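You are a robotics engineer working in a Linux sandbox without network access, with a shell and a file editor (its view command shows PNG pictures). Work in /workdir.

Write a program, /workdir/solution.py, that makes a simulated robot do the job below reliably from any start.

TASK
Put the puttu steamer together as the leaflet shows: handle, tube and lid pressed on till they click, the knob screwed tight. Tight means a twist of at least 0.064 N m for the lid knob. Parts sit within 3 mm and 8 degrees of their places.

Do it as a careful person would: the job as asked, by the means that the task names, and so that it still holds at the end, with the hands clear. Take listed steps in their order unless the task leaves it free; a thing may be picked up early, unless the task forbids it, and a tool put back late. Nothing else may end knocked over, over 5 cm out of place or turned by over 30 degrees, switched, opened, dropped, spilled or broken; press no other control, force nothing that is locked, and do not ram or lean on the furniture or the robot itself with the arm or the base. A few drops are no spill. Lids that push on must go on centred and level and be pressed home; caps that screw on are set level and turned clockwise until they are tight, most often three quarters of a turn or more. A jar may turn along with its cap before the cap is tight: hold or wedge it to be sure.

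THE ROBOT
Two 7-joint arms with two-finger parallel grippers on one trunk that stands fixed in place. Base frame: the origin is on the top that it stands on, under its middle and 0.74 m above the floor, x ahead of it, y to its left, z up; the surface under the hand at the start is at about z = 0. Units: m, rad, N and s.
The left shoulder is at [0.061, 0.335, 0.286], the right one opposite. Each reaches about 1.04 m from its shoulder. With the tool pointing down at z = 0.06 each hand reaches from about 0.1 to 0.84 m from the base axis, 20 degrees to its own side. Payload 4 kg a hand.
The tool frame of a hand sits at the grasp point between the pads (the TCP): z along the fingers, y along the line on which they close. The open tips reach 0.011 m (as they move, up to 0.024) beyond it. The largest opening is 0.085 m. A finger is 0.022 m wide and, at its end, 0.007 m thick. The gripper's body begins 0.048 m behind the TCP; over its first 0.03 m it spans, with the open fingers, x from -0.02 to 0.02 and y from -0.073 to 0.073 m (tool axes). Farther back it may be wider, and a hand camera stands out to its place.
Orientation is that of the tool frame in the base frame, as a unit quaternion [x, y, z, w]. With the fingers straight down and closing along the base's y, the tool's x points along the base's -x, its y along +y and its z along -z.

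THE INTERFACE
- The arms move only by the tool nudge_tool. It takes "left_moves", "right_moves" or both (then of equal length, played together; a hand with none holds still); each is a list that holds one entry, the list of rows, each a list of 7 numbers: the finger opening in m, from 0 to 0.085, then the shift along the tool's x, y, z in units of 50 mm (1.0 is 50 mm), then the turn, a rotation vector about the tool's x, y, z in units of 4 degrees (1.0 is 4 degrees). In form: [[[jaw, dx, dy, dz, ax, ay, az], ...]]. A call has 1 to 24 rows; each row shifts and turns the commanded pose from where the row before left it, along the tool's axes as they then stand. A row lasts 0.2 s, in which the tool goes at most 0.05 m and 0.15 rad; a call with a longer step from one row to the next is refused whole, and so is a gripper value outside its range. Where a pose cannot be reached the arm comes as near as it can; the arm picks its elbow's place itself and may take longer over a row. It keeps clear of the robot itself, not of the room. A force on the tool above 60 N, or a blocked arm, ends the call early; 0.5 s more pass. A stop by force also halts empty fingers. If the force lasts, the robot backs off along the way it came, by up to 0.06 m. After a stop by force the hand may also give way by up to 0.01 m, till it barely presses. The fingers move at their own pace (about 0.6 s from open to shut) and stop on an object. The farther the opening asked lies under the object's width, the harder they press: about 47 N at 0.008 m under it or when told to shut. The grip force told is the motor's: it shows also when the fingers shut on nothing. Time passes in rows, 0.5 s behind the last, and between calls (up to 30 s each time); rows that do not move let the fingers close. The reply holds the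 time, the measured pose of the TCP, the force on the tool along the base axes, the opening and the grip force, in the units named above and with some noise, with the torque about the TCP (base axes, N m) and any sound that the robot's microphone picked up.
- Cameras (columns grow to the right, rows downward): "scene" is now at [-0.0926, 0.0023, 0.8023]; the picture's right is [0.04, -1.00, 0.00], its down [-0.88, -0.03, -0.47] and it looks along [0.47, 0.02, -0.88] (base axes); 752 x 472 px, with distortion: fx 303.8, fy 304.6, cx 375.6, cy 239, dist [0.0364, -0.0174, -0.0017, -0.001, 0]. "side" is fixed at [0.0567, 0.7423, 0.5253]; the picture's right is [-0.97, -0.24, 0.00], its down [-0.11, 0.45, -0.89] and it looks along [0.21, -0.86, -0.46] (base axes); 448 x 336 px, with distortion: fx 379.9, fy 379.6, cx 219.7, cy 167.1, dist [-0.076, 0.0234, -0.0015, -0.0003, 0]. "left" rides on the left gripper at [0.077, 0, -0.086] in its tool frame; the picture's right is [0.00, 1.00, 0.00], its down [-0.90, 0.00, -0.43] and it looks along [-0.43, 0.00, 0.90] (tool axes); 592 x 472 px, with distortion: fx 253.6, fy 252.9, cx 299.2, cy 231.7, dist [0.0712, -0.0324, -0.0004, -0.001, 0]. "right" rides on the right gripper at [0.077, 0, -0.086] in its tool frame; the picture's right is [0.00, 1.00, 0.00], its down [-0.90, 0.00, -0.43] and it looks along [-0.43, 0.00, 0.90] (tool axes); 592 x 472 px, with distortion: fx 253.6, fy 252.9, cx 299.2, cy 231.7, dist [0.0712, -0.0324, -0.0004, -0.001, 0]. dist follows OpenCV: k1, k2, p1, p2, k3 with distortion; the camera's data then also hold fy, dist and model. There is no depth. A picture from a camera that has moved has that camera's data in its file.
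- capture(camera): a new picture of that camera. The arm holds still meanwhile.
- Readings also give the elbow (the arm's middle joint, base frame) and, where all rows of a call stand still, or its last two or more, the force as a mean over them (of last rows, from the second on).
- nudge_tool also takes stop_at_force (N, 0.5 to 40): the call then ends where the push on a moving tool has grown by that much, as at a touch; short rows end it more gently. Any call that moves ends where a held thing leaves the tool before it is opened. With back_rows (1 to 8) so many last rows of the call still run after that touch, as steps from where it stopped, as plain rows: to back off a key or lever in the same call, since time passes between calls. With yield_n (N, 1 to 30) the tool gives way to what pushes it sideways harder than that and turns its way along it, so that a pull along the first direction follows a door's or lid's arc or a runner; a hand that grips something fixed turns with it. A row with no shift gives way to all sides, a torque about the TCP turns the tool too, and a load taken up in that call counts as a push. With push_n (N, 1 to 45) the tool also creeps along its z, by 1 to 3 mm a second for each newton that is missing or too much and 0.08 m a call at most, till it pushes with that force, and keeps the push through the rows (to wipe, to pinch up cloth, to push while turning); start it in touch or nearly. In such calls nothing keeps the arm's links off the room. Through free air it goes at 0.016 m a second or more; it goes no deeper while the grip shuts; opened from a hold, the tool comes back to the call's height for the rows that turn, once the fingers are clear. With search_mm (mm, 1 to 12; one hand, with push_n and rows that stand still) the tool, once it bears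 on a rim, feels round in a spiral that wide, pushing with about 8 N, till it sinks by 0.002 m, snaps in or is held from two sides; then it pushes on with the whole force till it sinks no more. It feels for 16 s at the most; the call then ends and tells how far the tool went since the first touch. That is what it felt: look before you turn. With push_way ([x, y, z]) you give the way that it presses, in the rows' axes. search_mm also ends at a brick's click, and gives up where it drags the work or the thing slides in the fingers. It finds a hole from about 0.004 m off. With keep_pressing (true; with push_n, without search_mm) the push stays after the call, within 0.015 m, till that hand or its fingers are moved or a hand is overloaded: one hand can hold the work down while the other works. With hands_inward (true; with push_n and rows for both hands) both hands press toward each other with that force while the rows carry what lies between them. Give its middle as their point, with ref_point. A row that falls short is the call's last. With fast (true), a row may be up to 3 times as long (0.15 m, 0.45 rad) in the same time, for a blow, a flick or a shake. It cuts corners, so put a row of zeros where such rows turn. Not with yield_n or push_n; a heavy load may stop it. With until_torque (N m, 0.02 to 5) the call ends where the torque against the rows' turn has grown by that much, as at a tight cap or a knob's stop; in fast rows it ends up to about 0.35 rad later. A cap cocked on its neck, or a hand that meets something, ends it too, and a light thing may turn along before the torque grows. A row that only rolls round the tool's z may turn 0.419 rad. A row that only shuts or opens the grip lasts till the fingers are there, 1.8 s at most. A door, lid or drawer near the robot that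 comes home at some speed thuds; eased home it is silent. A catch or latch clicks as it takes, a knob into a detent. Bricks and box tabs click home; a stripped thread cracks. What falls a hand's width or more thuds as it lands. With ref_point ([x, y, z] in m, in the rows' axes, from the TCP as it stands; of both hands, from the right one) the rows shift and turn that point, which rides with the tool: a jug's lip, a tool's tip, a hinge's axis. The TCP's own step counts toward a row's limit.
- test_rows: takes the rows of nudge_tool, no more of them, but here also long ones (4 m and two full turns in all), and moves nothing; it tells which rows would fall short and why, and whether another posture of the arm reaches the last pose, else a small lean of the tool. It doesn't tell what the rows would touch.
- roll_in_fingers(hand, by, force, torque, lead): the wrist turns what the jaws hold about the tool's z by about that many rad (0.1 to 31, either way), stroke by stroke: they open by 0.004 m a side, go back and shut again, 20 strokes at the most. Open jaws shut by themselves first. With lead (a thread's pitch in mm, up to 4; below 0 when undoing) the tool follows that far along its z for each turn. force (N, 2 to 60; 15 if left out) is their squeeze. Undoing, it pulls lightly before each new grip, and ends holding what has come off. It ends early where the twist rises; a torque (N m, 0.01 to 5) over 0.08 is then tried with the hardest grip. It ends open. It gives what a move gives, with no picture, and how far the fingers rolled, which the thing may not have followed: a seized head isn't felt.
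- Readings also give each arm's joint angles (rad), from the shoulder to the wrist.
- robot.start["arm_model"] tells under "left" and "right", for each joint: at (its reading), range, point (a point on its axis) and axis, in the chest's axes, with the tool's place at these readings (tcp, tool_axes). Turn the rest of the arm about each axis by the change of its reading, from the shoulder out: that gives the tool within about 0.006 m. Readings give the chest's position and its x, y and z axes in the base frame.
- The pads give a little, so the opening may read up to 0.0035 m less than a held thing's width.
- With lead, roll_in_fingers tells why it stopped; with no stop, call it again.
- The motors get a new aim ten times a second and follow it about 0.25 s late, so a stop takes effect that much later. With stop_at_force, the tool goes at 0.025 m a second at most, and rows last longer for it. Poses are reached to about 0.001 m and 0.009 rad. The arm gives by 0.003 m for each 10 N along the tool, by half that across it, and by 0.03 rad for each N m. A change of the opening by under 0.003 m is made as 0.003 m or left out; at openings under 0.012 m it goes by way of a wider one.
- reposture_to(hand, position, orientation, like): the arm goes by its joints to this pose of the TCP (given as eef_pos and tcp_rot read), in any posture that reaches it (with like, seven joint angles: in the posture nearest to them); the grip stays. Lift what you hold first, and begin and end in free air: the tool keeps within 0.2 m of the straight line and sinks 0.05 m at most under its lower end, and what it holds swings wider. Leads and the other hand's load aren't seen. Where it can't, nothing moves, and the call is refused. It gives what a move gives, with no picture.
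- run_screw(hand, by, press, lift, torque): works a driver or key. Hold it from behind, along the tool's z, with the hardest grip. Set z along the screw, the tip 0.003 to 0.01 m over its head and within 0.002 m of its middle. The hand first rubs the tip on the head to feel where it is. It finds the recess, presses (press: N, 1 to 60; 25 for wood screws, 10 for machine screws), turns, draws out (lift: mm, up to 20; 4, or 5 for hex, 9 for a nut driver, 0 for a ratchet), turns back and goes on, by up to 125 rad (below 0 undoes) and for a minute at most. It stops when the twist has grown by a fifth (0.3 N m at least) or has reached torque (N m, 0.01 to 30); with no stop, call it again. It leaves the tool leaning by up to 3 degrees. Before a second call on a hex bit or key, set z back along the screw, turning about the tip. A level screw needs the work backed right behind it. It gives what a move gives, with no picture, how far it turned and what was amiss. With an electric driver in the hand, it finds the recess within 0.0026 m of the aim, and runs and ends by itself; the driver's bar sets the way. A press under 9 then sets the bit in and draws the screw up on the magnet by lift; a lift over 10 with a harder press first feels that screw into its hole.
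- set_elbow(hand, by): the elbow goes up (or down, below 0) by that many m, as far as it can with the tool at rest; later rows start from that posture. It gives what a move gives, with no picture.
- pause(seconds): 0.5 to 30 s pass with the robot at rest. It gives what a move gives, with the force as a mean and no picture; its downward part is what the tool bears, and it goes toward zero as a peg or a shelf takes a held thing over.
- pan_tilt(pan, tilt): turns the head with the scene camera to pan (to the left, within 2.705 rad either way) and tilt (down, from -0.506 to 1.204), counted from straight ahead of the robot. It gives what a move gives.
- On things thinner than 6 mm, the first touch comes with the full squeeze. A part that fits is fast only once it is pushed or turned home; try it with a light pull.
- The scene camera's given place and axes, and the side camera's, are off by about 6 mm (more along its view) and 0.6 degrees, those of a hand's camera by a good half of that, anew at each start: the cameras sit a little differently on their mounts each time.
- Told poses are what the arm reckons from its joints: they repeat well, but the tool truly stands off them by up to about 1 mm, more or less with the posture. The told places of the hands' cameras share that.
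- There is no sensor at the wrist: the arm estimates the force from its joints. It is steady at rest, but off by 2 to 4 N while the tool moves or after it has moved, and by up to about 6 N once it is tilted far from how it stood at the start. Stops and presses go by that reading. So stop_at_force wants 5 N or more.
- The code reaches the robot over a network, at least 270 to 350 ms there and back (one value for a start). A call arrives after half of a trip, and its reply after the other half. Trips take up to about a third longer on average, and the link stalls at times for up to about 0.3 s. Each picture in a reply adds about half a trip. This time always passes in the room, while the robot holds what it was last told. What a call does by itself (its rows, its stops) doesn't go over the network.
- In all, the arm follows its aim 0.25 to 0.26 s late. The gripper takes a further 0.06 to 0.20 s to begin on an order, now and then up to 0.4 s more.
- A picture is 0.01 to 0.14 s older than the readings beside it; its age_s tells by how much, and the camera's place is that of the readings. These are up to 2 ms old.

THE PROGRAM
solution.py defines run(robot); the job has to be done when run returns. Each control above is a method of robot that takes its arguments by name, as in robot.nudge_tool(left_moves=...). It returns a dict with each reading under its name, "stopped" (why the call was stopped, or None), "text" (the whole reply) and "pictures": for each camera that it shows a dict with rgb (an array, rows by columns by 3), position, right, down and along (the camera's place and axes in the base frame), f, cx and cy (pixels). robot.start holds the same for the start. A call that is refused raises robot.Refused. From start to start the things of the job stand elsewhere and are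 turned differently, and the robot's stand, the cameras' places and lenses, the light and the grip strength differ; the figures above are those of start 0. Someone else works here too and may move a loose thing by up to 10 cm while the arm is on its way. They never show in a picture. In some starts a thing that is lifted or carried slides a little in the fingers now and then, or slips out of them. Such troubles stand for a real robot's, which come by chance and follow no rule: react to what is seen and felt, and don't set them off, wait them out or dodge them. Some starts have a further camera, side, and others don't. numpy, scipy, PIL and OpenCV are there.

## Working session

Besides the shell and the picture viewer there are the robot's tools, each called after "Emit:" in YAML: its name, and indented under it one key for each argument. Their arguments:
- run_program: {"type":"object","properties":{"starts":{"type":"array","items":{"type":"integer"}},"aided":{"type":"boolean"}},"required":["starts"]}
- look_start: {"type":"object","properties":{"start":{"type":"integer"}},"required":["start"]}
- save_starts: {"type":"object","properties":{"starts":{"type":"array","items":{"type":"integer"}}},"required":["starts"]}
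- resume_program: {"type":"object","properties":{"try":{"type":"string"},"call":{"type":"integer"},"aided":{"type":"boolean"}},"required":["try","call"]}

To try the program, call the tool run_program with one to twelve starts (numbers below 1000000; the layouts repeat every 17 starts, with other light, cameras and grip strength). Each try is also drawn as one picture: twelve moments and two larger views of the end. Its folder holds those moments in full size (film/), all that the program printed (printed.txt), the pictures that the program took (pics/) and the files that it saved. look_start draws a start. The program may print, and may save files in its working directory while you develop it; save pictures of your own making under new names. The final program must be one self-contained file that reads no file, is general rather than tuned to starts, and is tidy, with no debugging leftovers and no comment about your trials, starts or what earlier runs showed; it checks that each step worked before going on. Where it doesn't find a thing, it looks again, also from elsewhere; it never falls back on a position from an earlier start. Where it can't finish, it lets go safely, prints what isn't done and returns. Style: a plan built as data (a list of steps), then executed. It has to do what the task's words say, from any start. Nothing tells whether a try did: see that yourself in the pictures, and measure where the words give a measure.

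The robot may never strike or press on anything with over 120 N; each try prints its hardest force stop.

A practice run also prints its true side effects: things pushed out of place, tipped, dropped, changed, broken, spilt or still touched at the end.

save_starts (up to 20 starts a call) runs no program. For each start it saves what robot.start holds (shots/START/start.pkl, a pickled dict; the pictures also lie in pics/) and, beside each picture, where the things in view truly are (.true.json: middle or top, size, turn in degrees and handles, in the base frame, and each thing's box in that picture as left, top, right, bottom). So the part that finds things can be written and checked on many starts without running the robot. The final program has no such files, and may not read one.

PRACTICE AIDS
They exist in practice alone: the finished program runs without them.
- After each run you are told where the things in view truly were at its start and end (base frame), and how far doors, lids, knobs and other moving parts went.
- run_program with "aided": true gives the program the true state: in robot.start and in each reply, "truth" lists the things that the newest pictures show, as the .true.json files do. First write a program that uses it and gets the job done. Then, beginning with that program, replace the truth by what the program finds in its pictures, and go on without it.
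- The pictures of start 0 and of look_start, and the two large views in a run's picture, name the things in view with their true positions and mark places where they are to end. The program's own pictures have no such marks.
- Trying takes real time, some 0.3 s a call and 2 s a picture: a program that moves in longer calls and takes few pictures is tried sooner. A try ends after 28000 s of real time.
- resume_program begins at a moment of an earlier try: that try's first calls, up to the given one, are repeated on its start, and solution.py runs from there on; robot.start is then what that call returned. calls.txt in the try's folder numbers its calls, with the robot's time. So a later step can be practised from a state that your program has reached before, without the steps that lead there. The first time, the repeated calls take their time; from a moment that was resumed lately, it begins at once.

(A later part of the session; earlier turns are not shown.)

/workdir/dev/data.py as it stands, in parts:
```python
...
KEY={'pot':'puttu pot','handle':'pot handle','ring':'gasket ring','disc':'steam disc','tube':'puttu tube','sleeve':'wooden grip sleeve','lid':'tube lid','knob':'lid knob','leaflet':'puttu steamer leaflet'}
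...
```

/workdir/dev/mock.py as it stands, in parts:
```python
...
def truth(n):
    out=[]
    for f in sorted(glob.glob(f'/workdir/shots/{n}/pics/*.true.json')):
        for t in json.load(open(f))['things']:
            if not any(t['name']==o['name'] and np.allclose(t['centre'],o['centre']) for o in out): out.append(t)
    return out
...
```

```bash
cd /workdir; for r in 007 018 021; do echo "=== $r"; sed -n '/^def run/,$p' runs/${r}_start0/solution.py | cut -c1-240; cut -c1-330 runs/${r}_start0/printed.txt | tail -22; done; grep -l push_way runs/01[5-7]*/solution.py
```

```text
=== 007
def run(robot):
    b=Bot(robot);h='right'
    u=heading(-177.7*DEG)
    G=tool([0.2566,-0.3112,0.0145+tip(0.026)],u,unit([-0.33,0,-1]));G=shifted(G,X*0.005)
    b.goto(h,shifted(G,Z*0.15));b.grip(h,0.05);b.line(h,G);b.grip(h,0);b.up(h,0.15)
    H=pose([0.2566,-0.3112,0.01],rotation(Z*-177.7*DEG));g=inverse(H)@G
    P=pose(POT+U*0.082+Z*0.0575,rotation(Z*-108.4*DEG))@g
    b.goto(h,shifted(P,Z*0.09));b.line(h,shifted(P,Z*0.023))
    b.line(h,shifted(P,Z*0.004),step=0.002,stop_at_force=5);b.grip(h,0.05);b.up(h,0.1);b.truth('pot');b.shot(h,'on')
    b.grip(h,0)
    Pr=tool(POT+U*0.082+Z*(0.082+0.024),U);b.goto(h,shifted(Pr,Z*0.08))
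    z=unit(-Z+U*0.45);N=tool(POT+Z*0.093-z*0.021,-U,z)
    b.goto('left',shifted(N,-z*0.08));b.grip('left',0.07);b.line('left',N);b.grip('left',0)
    b.line('left',N,still=10,push_n=35,push_way=(N[:3,:3].T@-Z).tolist(),keep_pressing=True);b.truth('pot')
    b.line(h,shifted(Pr,Z*0.004));b.line(h,shifted(Pr,Z*-0.004),step=0.002,stop_at_force=6)
    for f in (10,15,20,25,30,35):
        b.line(h,b.cmd[h],still=6,push_n=f);b.say('left','')
    b.truth('pot');b.up(h,0.08);b.up('left',0.005);b.grip('left',0.07);b.line('left',shifted(N,-z*0.08));b.truth('pot')
    b.goto(h,tool([0.3,-0.3,0.25],-X));h='left'
    # ring
    G=tool([0.334,0.18,0.0115+tip(0.057)],X);b.goto(h,shifted(G,Z*0.12));b.grip(h,0.075);b.line(h,G)
    for w in (0.062,0.058,0.055,0.052,0.049,0.0):
        b.grip(h,w);b.shot(h,f'ring{w}')
    b.grip(h,0.075)
85 l  p [240.  -18.4 112.1]  F [-3.2, 6.6, 38.0] M [0.5, 0.76, -0.42] w 0.0461 46.6  
87 r line ['push_n'] p [ 212.  -104.8  105. ] err [0. 0. 0.] 0.0 F [-1.5, -5.1, 29.0] M [-0.01, 0.38, 0.1] w 0.0 36.2  
87 l  p [240.  -18.4 112.1]  F [-5.5, 4.0, 32.8] M [-0.06, -0.37, 0.13] w 0.0461 47.1  
90 r line ['push_n'] p [ 211.7 -105.1  104. ] err [-0.3 -0.3 -1. ] 0.0 F [-1.8, -6.6, 33.4] M [0.01, 0.41, 0.12] w 0.0 37.3  {'heard': 'snap'}
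90 l  p [240.  -18.4 112.1]  F [-3.2, 6.4, 37.8] M [0.47, 0.74, -0.41] w 0.0461 46.6  {'heard': 'snap'}
   TRUE puttu pot [0.234, -0.038, 0.056] -108.0 0 [0.0, 0.112]
   TRUE pot handle [0.198, -0.15, 0.069] -108.0 0 [0.058, 0.08]
92 r line  p [ 211.5 -105.1  172.3] err [ -0.2   0.  -11.7] 0.1 F [-0.3, -0.7, -0.7] M [0.11, -0.18, 0.02] w 0.0 38.0  
93 l line  p [241.  -19.3 111.9] err [ 0.9 -1.1 -5.2] 0.2 F [-1.2, -0.9, 21.1] M [0.15, 0.17, -0.18] w 0.0461 46.7  
95 l line  p [241.  -18.5 112. ] err [ 0.9 -0.3 -5.1] 0.2 F [-0.1, 0.6, -1.1] M [-0.27, -0.11, -0.13] w 0.0704 0.0  
97 l line  p [250.3  11.8 171.4] err [ -0.28  -0.53 -13.7 ] 0.4 F [0.4, -0.8, -0.8] M [-0.08, -0.01, -0.15] w 0.0704 0.0  
   TRUE puttu pot [0.235, -0.038, 0.056] -108.0 0 [0.0, 0.112]
   TRUE pot handle [0.199, -0.15, 0.069] -108.0 0 [0.058, 0.08]
128 l line  p [334.2 180.  151.4] err [ 0.2   0.   -0.14] 0.2 F [-2.0, -0.7, -0.5] M [0.15, -0.25, 0.0] w 0.0756 0.0  
130 l line  p [334.1 180.3  31.2] err [ 0.1   0.3  -0.34] 0.2 F [0.2, -0.2, -1.5] M [-0.05, 0.02, 0.01] w 0.0756 0.1  
131 l line  p [334.2 180.3  31.6] err [0.2  0.3  0.06] 0.2 F [0.5, -0.2, -0.9] M [-0.05, 0.06, 0.0] w 0.0624 0.1  
133 l line  p [334.2 180.3  31.6] err [0.2  0.3  0.06] 0.2 F [0.6, -0.1, -0.9] M [-0.06, 0.05, 0.0] w 0.0584 0.0  
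135 l line  p [334.1 180.3  31.7] err [0.1  0.3  0.16] 0.2 F [0.4, -0.2, -0.8] M [-0.06, 0.01, 0.02] w 0.0524 0.0  
136 l line  p [334.2 180.3  31.5] err [ 0.2   0.3  -0.04] 0.2 F [0.6, -0.2, -0.8] M [-0.06, 0.04, 0.01] w 0.0519 0.5  
138 l line  p [334.2 180.3  31.5] err [ 0.2   0.3  -0.04] 0.2 F [0.3, 0.2, -0.8] M [-0.12, 0.01, 0.02] w 0.05 1.5  
141 l line  p [334.1 179.9  33.8] err [ 0.1  -0.1   2.26] 0.2 F [-0.6, 0.0, 4.4] M [0.06, -0.2, 0.06] w 0.0272 47.0  
144 l line  p [333.8 180.   33.9] err [-0.2   0.    2.36] 0.1 F [0.2, -0.2, -0.5] M [0.08, -0.11, 0.07] w 0.0756 0.0  
=== 018
def run(robot):
    b=Bot(robot);h='left';b.grip(h,0.08);b.line(h,b.cmd[h]@pose((0,0,-0.12)));b.mute=True;b.goto(h,tool((0.3,0.33,0.35),X))
    h='right';POT=np.array([0.2378,-0.0272,0]);x=heading(20*DEG)
    C=np.array([0.435,-0.218,0.068]);G=tool(C+Z*(tip(0.06)-0.012),Y)
    b.goto(h,shifted(G,Z*0.14));b.line(h,G,0.08);b.grip(h,0);b.up(h,0.28);b.mute=False
    P=tool(POT+Z*(0.237+0.046+tip(0.06)),Y);b.line(h,shifted(P,Z*0.02));b.shot(h,'sl_over');b.truth('sleeve')
    b.line(h,shifted(P,Z*0.003));b.line(h,shifted(P,-Z*0.012),step=0.001,stop_at_force=6);b.truth('sleeve')
    b.line(h,shifted(P,-Z*0.10),step=0.004,stop_at_force=8);b.truth('sleeve');b.shot(h,'sl_in');b.grip(h,0.08);b.truth('sleeve');b.up(h,0.1);b.shot(h,'sl_on')
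    C=np.array([0.373,-0.331,0.023]);G=tool(C+Z*(tip(0.059)-0.009),Y);b.mute=True
    b.line(h,shifted(G,Z*0.28));b.line(h,G,0.08);b.grip(h,0);b.up(h,0.26);b.mute=False
    P=tool(POT+Z*(0.237+0.004+tip(0.059)),Y);b.line(h,shifted(P,Z*0.02));b.shot(h,'lid_over');b.truth('tube lid')
    b.line(h,shifted(P,Z*0.003));b.line(h,shifted(P,-Z*0.016),step=0.001,stop_at_force=6);b.truth('tube lid');b.shot(h,'lid_in')
    for f in (8,14,20,26,32,38,44):
        b.line(h,b.cmd[h],push_n=f,still=4)
        if 'heard' in b.last: break
    b.truth('tube lid');b.grip(h,0.08);b.up(h,0.05);b.shot(h,'lid_on')
123 l line  p [237.8 -26.3 197.9] err [ 0.2  0.2 -0.1] 0.1 F [0.4, -0.8, -0.1] M [-0.13, -0.19, -0.26] w 0.0808 0.1  
125 l line  p [290.   63.6 252.1] err [ 0.24 -0.37 -5.02] 0.5 F [1.3, -1.2, -0.1] M [-0.12, -0.17, -0.31] w 0.0808 0.1  
147 r line  p [237.3 -27.6 322. ] err [-0.5  -0.4  -0.34] 0.2 F [1.3, 0.1, -0.3] M [0.11, 0.18, 0.05] w 0.0596 46.1  
   TRUE wooden grip sleeve [0.238, -0.027, 0.286] 49.0 0 [0.257, 0.316]
150 r line  p [238.2 -27.4 305.5] err [ 0.4  -0.2   0.16] 0.2 F [0.1, 0.1, 0.7] M [0.14, 0.08, 0.12] w 0.0596 46.1  
154 r line ['stop_at_force'] p [237.7 -27.8 290.9] err [-0.1  -0.6   0.56] 0.2 F [2.2, -1.2, -0.7] M [0.21, 0.31, 0.09] w 0.0596 46.1  
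   TRUE wooden grip sleeve [0.238, -0.027, 0.255] 49.0 0 [0.226, 0.284]
160 r line ['stop_at_force'] p [237.6 -27.4 205.2] err [-0.2  -0.2   2.86] 0.2 F [0.6, -1.9, 0.8] M [0.21, 0.06, 0.21] w 0.0596 46.4 stopped in row 22 (right hand): the force on the tool changed by as mu 
   TRUE wooden grip sleeve [0.238, -0.027, 0.169] 49.0 0 [0.14, 0.198]
162 r line  p [237.7 -27.4 205.2] err [0.1 0.  0. ] 0.0 F [0.5, -1.6, 0.2] M [0.23, 0.05, 0.21] w 0.0804 0.1  
   TRUE wooden grip sleeve [0.238, -0.027, 0.169] 49.0 0 [0.14, 0.198]
165 r line  p [237.4 -27.7 305.8] err [-0.2 -0.3  0.6] 0.2 F [-0.2, -0.5, -1.0] M [0.09, -0.13, -0.04] w 0.0804 0.0  
183 r line  p [236.6 -26.5 279.4] err [-1.2   0.7  -1.18] 0.1 F [1.1, 0.1, 0.9] M [0.02, 0.08, 0.02] w 0.0584 46.2  
   TRUE tube lid [0.237, -0.026, 0.267] 37.0 0 [0.256, 0.277]
186 r line  p [236.9 -26.5 262. ] err [-0.9   0.7  -1.58] 0.1 F [0.8, -1.1, -0.3] M [0.18, -0.02, 0.13] w 0.0584 47.2  
189 r line ['stop_at_force'] p [237.5 -26.8 252. ] err [-0.3   0.4   7.42] 0.2 F [1.2, -2.0, 1.0] M [0.14, 0.1, 0.07] w 0.0584 46.6 stopped in row 15 (right hand): the force on the tool changed by as mu 
   TRUE tube lid [0.238, -0.026, 0.239] 36.0 0 [0.228, 0.25]
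192 r line ['push_n'] p [237.2 -26.4 251.8] err [-0.3  0.4 -0.2] 0.1 F [1.5, -2.9, 7.0] M [0.12, 0.06, 0.06] w 0.0584 46.6  
194 r line ['push_n'] p [237.6 -26.6 250.7] err [ 0.4 -0.2 -1.1] 0.2 F [0.9, -4.2, 13.5] M [0.06, 0.12, 0.09] w 0.0584 46.7  {'heard': 'snap'}
   TRUE tube lid [0.238, -0.026, 0.238] 36.0 0 [0.227, 0.249]
196 r line  p [237.5 -26.8 250.6] err [-0.1 -0.2 -0.1] 0.2 F [1.8, -0.5, -0.3] M [0.13, 0.18, 0.04] w 0.0804 0.0  
198 r line  p [237.5 -26.3 295.7] err [-0.1  0.3 -5. ] 0.3 F [1.5, -0.2, -0.5] M [0.05, 0.28, -0.09] w 0.0804 0.1  
=== 021
def run(robot):
    b=Bot(robot);upper(b);h='right';POT=np.array([0.2376,-0.0269,0])
    P=tool(POT+Z*(0.248+0.013+tip(0.026)),Y);fetch(b,h,'knob',0.011,0.026,0.009,shifted(P,Z*0.02),0.05);b.mute=False
    def tr(): print([(t['name'][-4:],t['yaw'],t['foot_top_z'][0]) for t in robot.capture(camera='scene')['truth'] if any(n in t['name'] for n in('knob','tube l','u pot'))])
    b.shot(h,'k_over');b.truth('knob');b.line(h,shifted(P,Z*0.003));b.line(h,shifted(P,-Z*0.012),step=0.001,stop_at_force=6,still=2);tr()
    b.line(h,b.cmd[h],push_n=8,search_mm=3,still=2);tr();b.line(h,b.T(h),still=1)
    for k,(by,tq) in enumerate([(20,0.075),(12,0.075),(3,0.075),(3,0.12),(3,0.2),(3,0.3)]):
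        b.last=robot.roll_in_fingers(hand=h,by=by,force=15,torque=tq,lead=1.0);b.say(h,'roll');print(b.last['stopped']);tr()
[(' pot', -108.0, 0.0), (' lid', 35.0, 0.227), ('knob', -100.0, 0.247)]
204 r line ['push_n', 'search_mm'] p [237.2 -28.1 280.8] err [-0.1 -1.7 -4. ] 1.3 F [-0.3, 1.0, 7.3] M [0.3, 0.27, 0.03] w 0.0256 46.4  {'the right tool went since the first touch': [-0.0004, -0.002, -0.0039]}
[(' pot', -108.0, 0.0), (' lid', 35.0, 0.227), ('knob', -102.0, 0.244)]
205 r line  p [237.1 -27.9 280.8] err [-0.1  0.2  0. ] 0.2 F [-0.1, 1.0, 7.7] M [0.27, 0.27, 0.02] w 0.0256 46.7  
268 r roll p [237.1 -29.7 280.4]  F [-0.1, -1.0, -0.1] M [0.14, 0.0, 0.06] w 0.0384 0.1  {'fingers rolled': 15.708, 'strokes': 6}
None
[(' pot', -116.0, 0.0), (' lid', 28.0, 0.227), ('knob', 79.0, 0.242)]
328 r roll p [235.4 -31.8 279.7]  F [1.0, -1.3, 0.7] M [0.23, 0.17, -0.05] w 0.0384 0.0  {'fingers rolled': 12.008, 'strokes': 5}
None
[(' pot', 97.0, 0.0), (' lid', -119.0, 0.227), ('knob', 112.0, 0.24)]
356 r roll p [235.  -32.3 279.6]  F [0.4, -0.7, -0.7] M [0.22, 0.08, 0.11] w 0.0384 0.1  {'fingers rolled': 3.002, 'strokes': 3}
None
[(' pot', -74.0, 0.0), (' lid', 69.0, 0.227), ('knob', -60.0, 0.24)]
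380 r roll p [235.5 -32.8 279.6]  F [0.2, -1.9, -0.1] M [0.35, -0.06, 0.03] w 0.0384 0.1  {'fingers rolled': 3.002, 'strokes': 3}
None
[(' pot', 116.0, 0.0), (' lid', -100.0, 0.227), ('knob', 129.0, 0.24)]
406 r roll p [235.3 -32.4 279.4]  F [1.6, -0.1, -0.5] M [0.13, 0.13, 0.06] w 0.0384 0.1  {'fingers rolled': 3.002, 'strokes': 3}
None
[(' pot', -51.0, 0.0), (' lid', 92.0, 0.227), ('knob', -42.0, 0.24)]
424 r roll p [233.9 -29.7 279.7]  F [1.5, -0.6, 0.1] M [0.13, 0.18, -0.06] w 0.0384 0.0  {'fingers rolled': 3.002, 'strokes': 2}
None
[(' pot', 139.0, 0.0), (' lid', -78.0, 0.227), ('knob', 146.0, 0.24)]
runs/015_start0/solution.py
runs/016_start0/solution.py
runs/017_start0/solution.py
```

```bash
cd /workdir; export OMP_NUM_THREADS=1 OPENBLAS_NUM_THREADS=1; cat > /tmp/t2.py <<'EOF'
exec(open('/workdir/dev/data.py').read())
import mock
for n in range(17):
    T={k:t for t in mock.truth(n) for k,nm in KEY.items() if nm==t['name']}
    print(n,' '.join(f"{k[:3]}({T[k]['centre'][0]:.2f},{T[k]['centre'][1]:.2f},{T[k]['centre'][2]*1e3:.0f} t{T[k]['tilt']:.0f}"+(f" y{T[k]['yaw']:.0f})" if k in('pot','handle') else ')') for k in KEY if k in T and k!='leaflet'))
EOF
python /tmp/t2.py; ls runs/025_start6 | head -20; sed -n '/^def run/,$p' runs/025_start6/solution.py | cut -c1-200; head -c 1500 runs/025_start5/printed.txt
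```

```text
0 pot(0.23,-0.04,56 t0 y-108) han(0.21,-0.31,21 t0 y-178) rin(0.33,0.18,15 t0) dis(0.25,0.26,23 t0) tub(0.45,0.07,28 t91) sle(0.43,-0.22,39 t0) lid(0.37,-0.33,21 t0) kno(0.29,-0.27,21 t0)
1 pot(0.33,-0.10,56 t0 y-29) han(0.29,-0.43,21 t0 y70) rin(0.44,0.15,15 t0) dis(0.33,0.05,23 t0) tub(0.35,0.14,38 t91) sle(0.46,-0.28,34 t11) lid(0.43,-0.40,21 t0) kno(0.30,-0.21,11 t180)
2 pot(0.23,-0.11,56 t0 y-67) han(0.27,-0.45,21 t0 y82) rin(0.29,0.12,15 t0) dis(0.41,0.09,23 t0) tub(0.33,0.22,35 t97) sle(0.32,-0.27,35 t15) lid(0.23,-0.30,21 t0) kno(0.40,-0.35,21 t0)
3 pot(0.23,-0.08,56 t0 y11) han(0.38,-0.27,21 t0 y92) rin(0.36,0.12,15 t0) dis(0.24,0.19,23 t0) tub(0.33,0.21,38 t91) sle(0.31,-0.36,39 t0) lid(0.43,-0.39,21 t0) kno(0.30,-0.25,21 t0)
4 pot(0.29,-0.09,56 t0 y-151) han(0.19,-0.39,20 t10 y-33) rin(0.23,0.12,15 t0) dis(0.23,0.27,20 t30) tub(0.32,0.09,35 t98) sle(0.44,-0.27,39 t0) lid(0.32,-0.40,20 t20) kno(0.28,-0.28,21 t0)
5 pot(0.20,0.12,56 t0 y35) han(0.16,-0.21,21 t0 y113) rin(0.36,0.24,13 t18) dis(0.17,0.41,23 t0) tub(0.41,0.40,35 t97) sle(0.35,-0.21,39 t0) lid(0.26,-0.27,18 t16) kno(0.35,-0.11,21 t0)
6 pot(0.26,-0.09,56 t0 y13) han(0.21,-0.32,21 t0 y-120) rin(0.19,0.10,13 t18) dis(0.44,0.08,23 t0) tub(0.42,0.18,37 t92) sle(0.40,-0.38,39 t0) lid(0.27,-0.45,21 t0) kno(0.32,-0.29,11 t4)
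7 pot(0.33,0.07,56 t0 y160) han(0.28,-0.13,20 t11 y120) rin(0.33,0.21,15 t0) dis(0.44,0.30,23 t0) tub(0.36,0.34,38 t91) sle(0.36,-0.28,39 t0) lid(0.45,-0.28,19 t18) kno(0.25,-0.21,21 t0)
8 pot(0.31,-0.07,56 t0 y177) han(0.30,-0.24,21 t0 y-143) rin(0.35,0.26,13 t18) dis(0.33,0.09,23 t0) tub(0.41,0.15,38 t91) sle(0.44,-0.28,39 t0) lid(0.44,-0.40,18 t15) kno(0.14,-0.37,11 t180)
9 pot(0.24,0.03,56 t0 y-175) han(0.28,-0.18,21 t0 y172) rin(0.39,0.29,15 t0) dis(0.32,0.16,23 t0) tub(0.25,0.34,36 t90) sle(0.40,-0.20,39 t0) lid(0.17,-0.18,21 t0) kno(0.28,-0.28,21 t0)
10 pot(0.33,-0.06,56 t0 y109) han(0.22,-0.25,21 t0 y77) rin(0.21,0.10,15 t0) dis(0.20,0.25,23 t0) tub(0.37,0.14,38 t91) sle(0.36,-0.23,37 t20) lid(0.42,-0.41,19 t18) kno(0.36,-0.34,21 t0)
11 pot(0.31,-0.08,56 t0 y110) han(0.26,-0.27,21 t0 y38) rin(0.22,0.10,14 t20) dis(0.22,0.21,23 t0) tub(0.40,0.17,38 t91) sle(0.43,-0.41,36 t17) lid(0.32,-0.39,21 t0) kno(0.25,-0.41,11 t4)
12 pot(0.25,0.01,56 t0 y98) han(0.17,-0.21,21 t0 y-73) rin(0.29,0.17,15 t0) dis(0.17,0.33,19 t25) tub(0.40,0.17,35 t98) sle(0.27,-0.22,39 t0) lid(0.33,-0.30,21 t0) kno(0.25,-0.32,21 t0)
13 pot(0.23,-0.02,56 t0 y-94) han(0.26,-0.31,21 t0 y1) rin(0.35,0.14,13 t19) dis(0.27,0.23,23 t0) tub(0.43,0.29,35 t82) sle(0.45,-0.26,39 t0) lid(0.38,-0.35,21 t0) kno(0.29,-0.19,21 t0)
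14 pot(0.29,0.10,56 t0 y-135) han(0.17,-0.09,21 t0 y19) rin(0.39,0.28,15 t0) dis(0.29,0.42,23 t0) tub(0.24,0.30,38 t91) sle(0.34,-0.09,39 t0) lid(0.31,-0.26,20 t20) kno(0.35,-0.33,12 t63)
15 pot(0.24,-0.01,56 t0 y-1) han(0.30,-0.33,21 t0 y-96) rin(0.33,0.25,15 t0) dis(0.23,0.12,23 t0) tub(0.50,0.09,28 t91) sle(0.39,-0.22,36 t16) lid(0.42,-0.41,18 t16) kno(0.31,-0.24,21 t0)
16 pot(0.23,0.06,56 t0 y138) han(0.19,-0.16,19 t10 y-146) rin(0.30,0.24,15 t0) dis(0.29,0.38,19 t23) tub(0.44,0.24,36 t90) sle(0.40,-0.16,39 t0) lid(0.40,-0.29,21 t0) kno(0.23,-0.32,12 t69)
calls.txt
film
film.png
pics
printed.txt
solution.py
def run(robot):
    last={t['name']:t['centre'] for t in robot.start['truth']};first=dict(last)
    for k in range(24):
        r=robot.pause(seconds=4+k*0.7)
        for t in robot.capture(camera='scene')['truth']:
            n=t['name']
            if 'board' in n: continue
            if n in last and np.abs(np.subtract(t['centre'],last[n])).max()>0.0015: print(r['time_s'],n,t['centre'],t['yaw'],t['tilt'])
            last[n]=t['centre']
```

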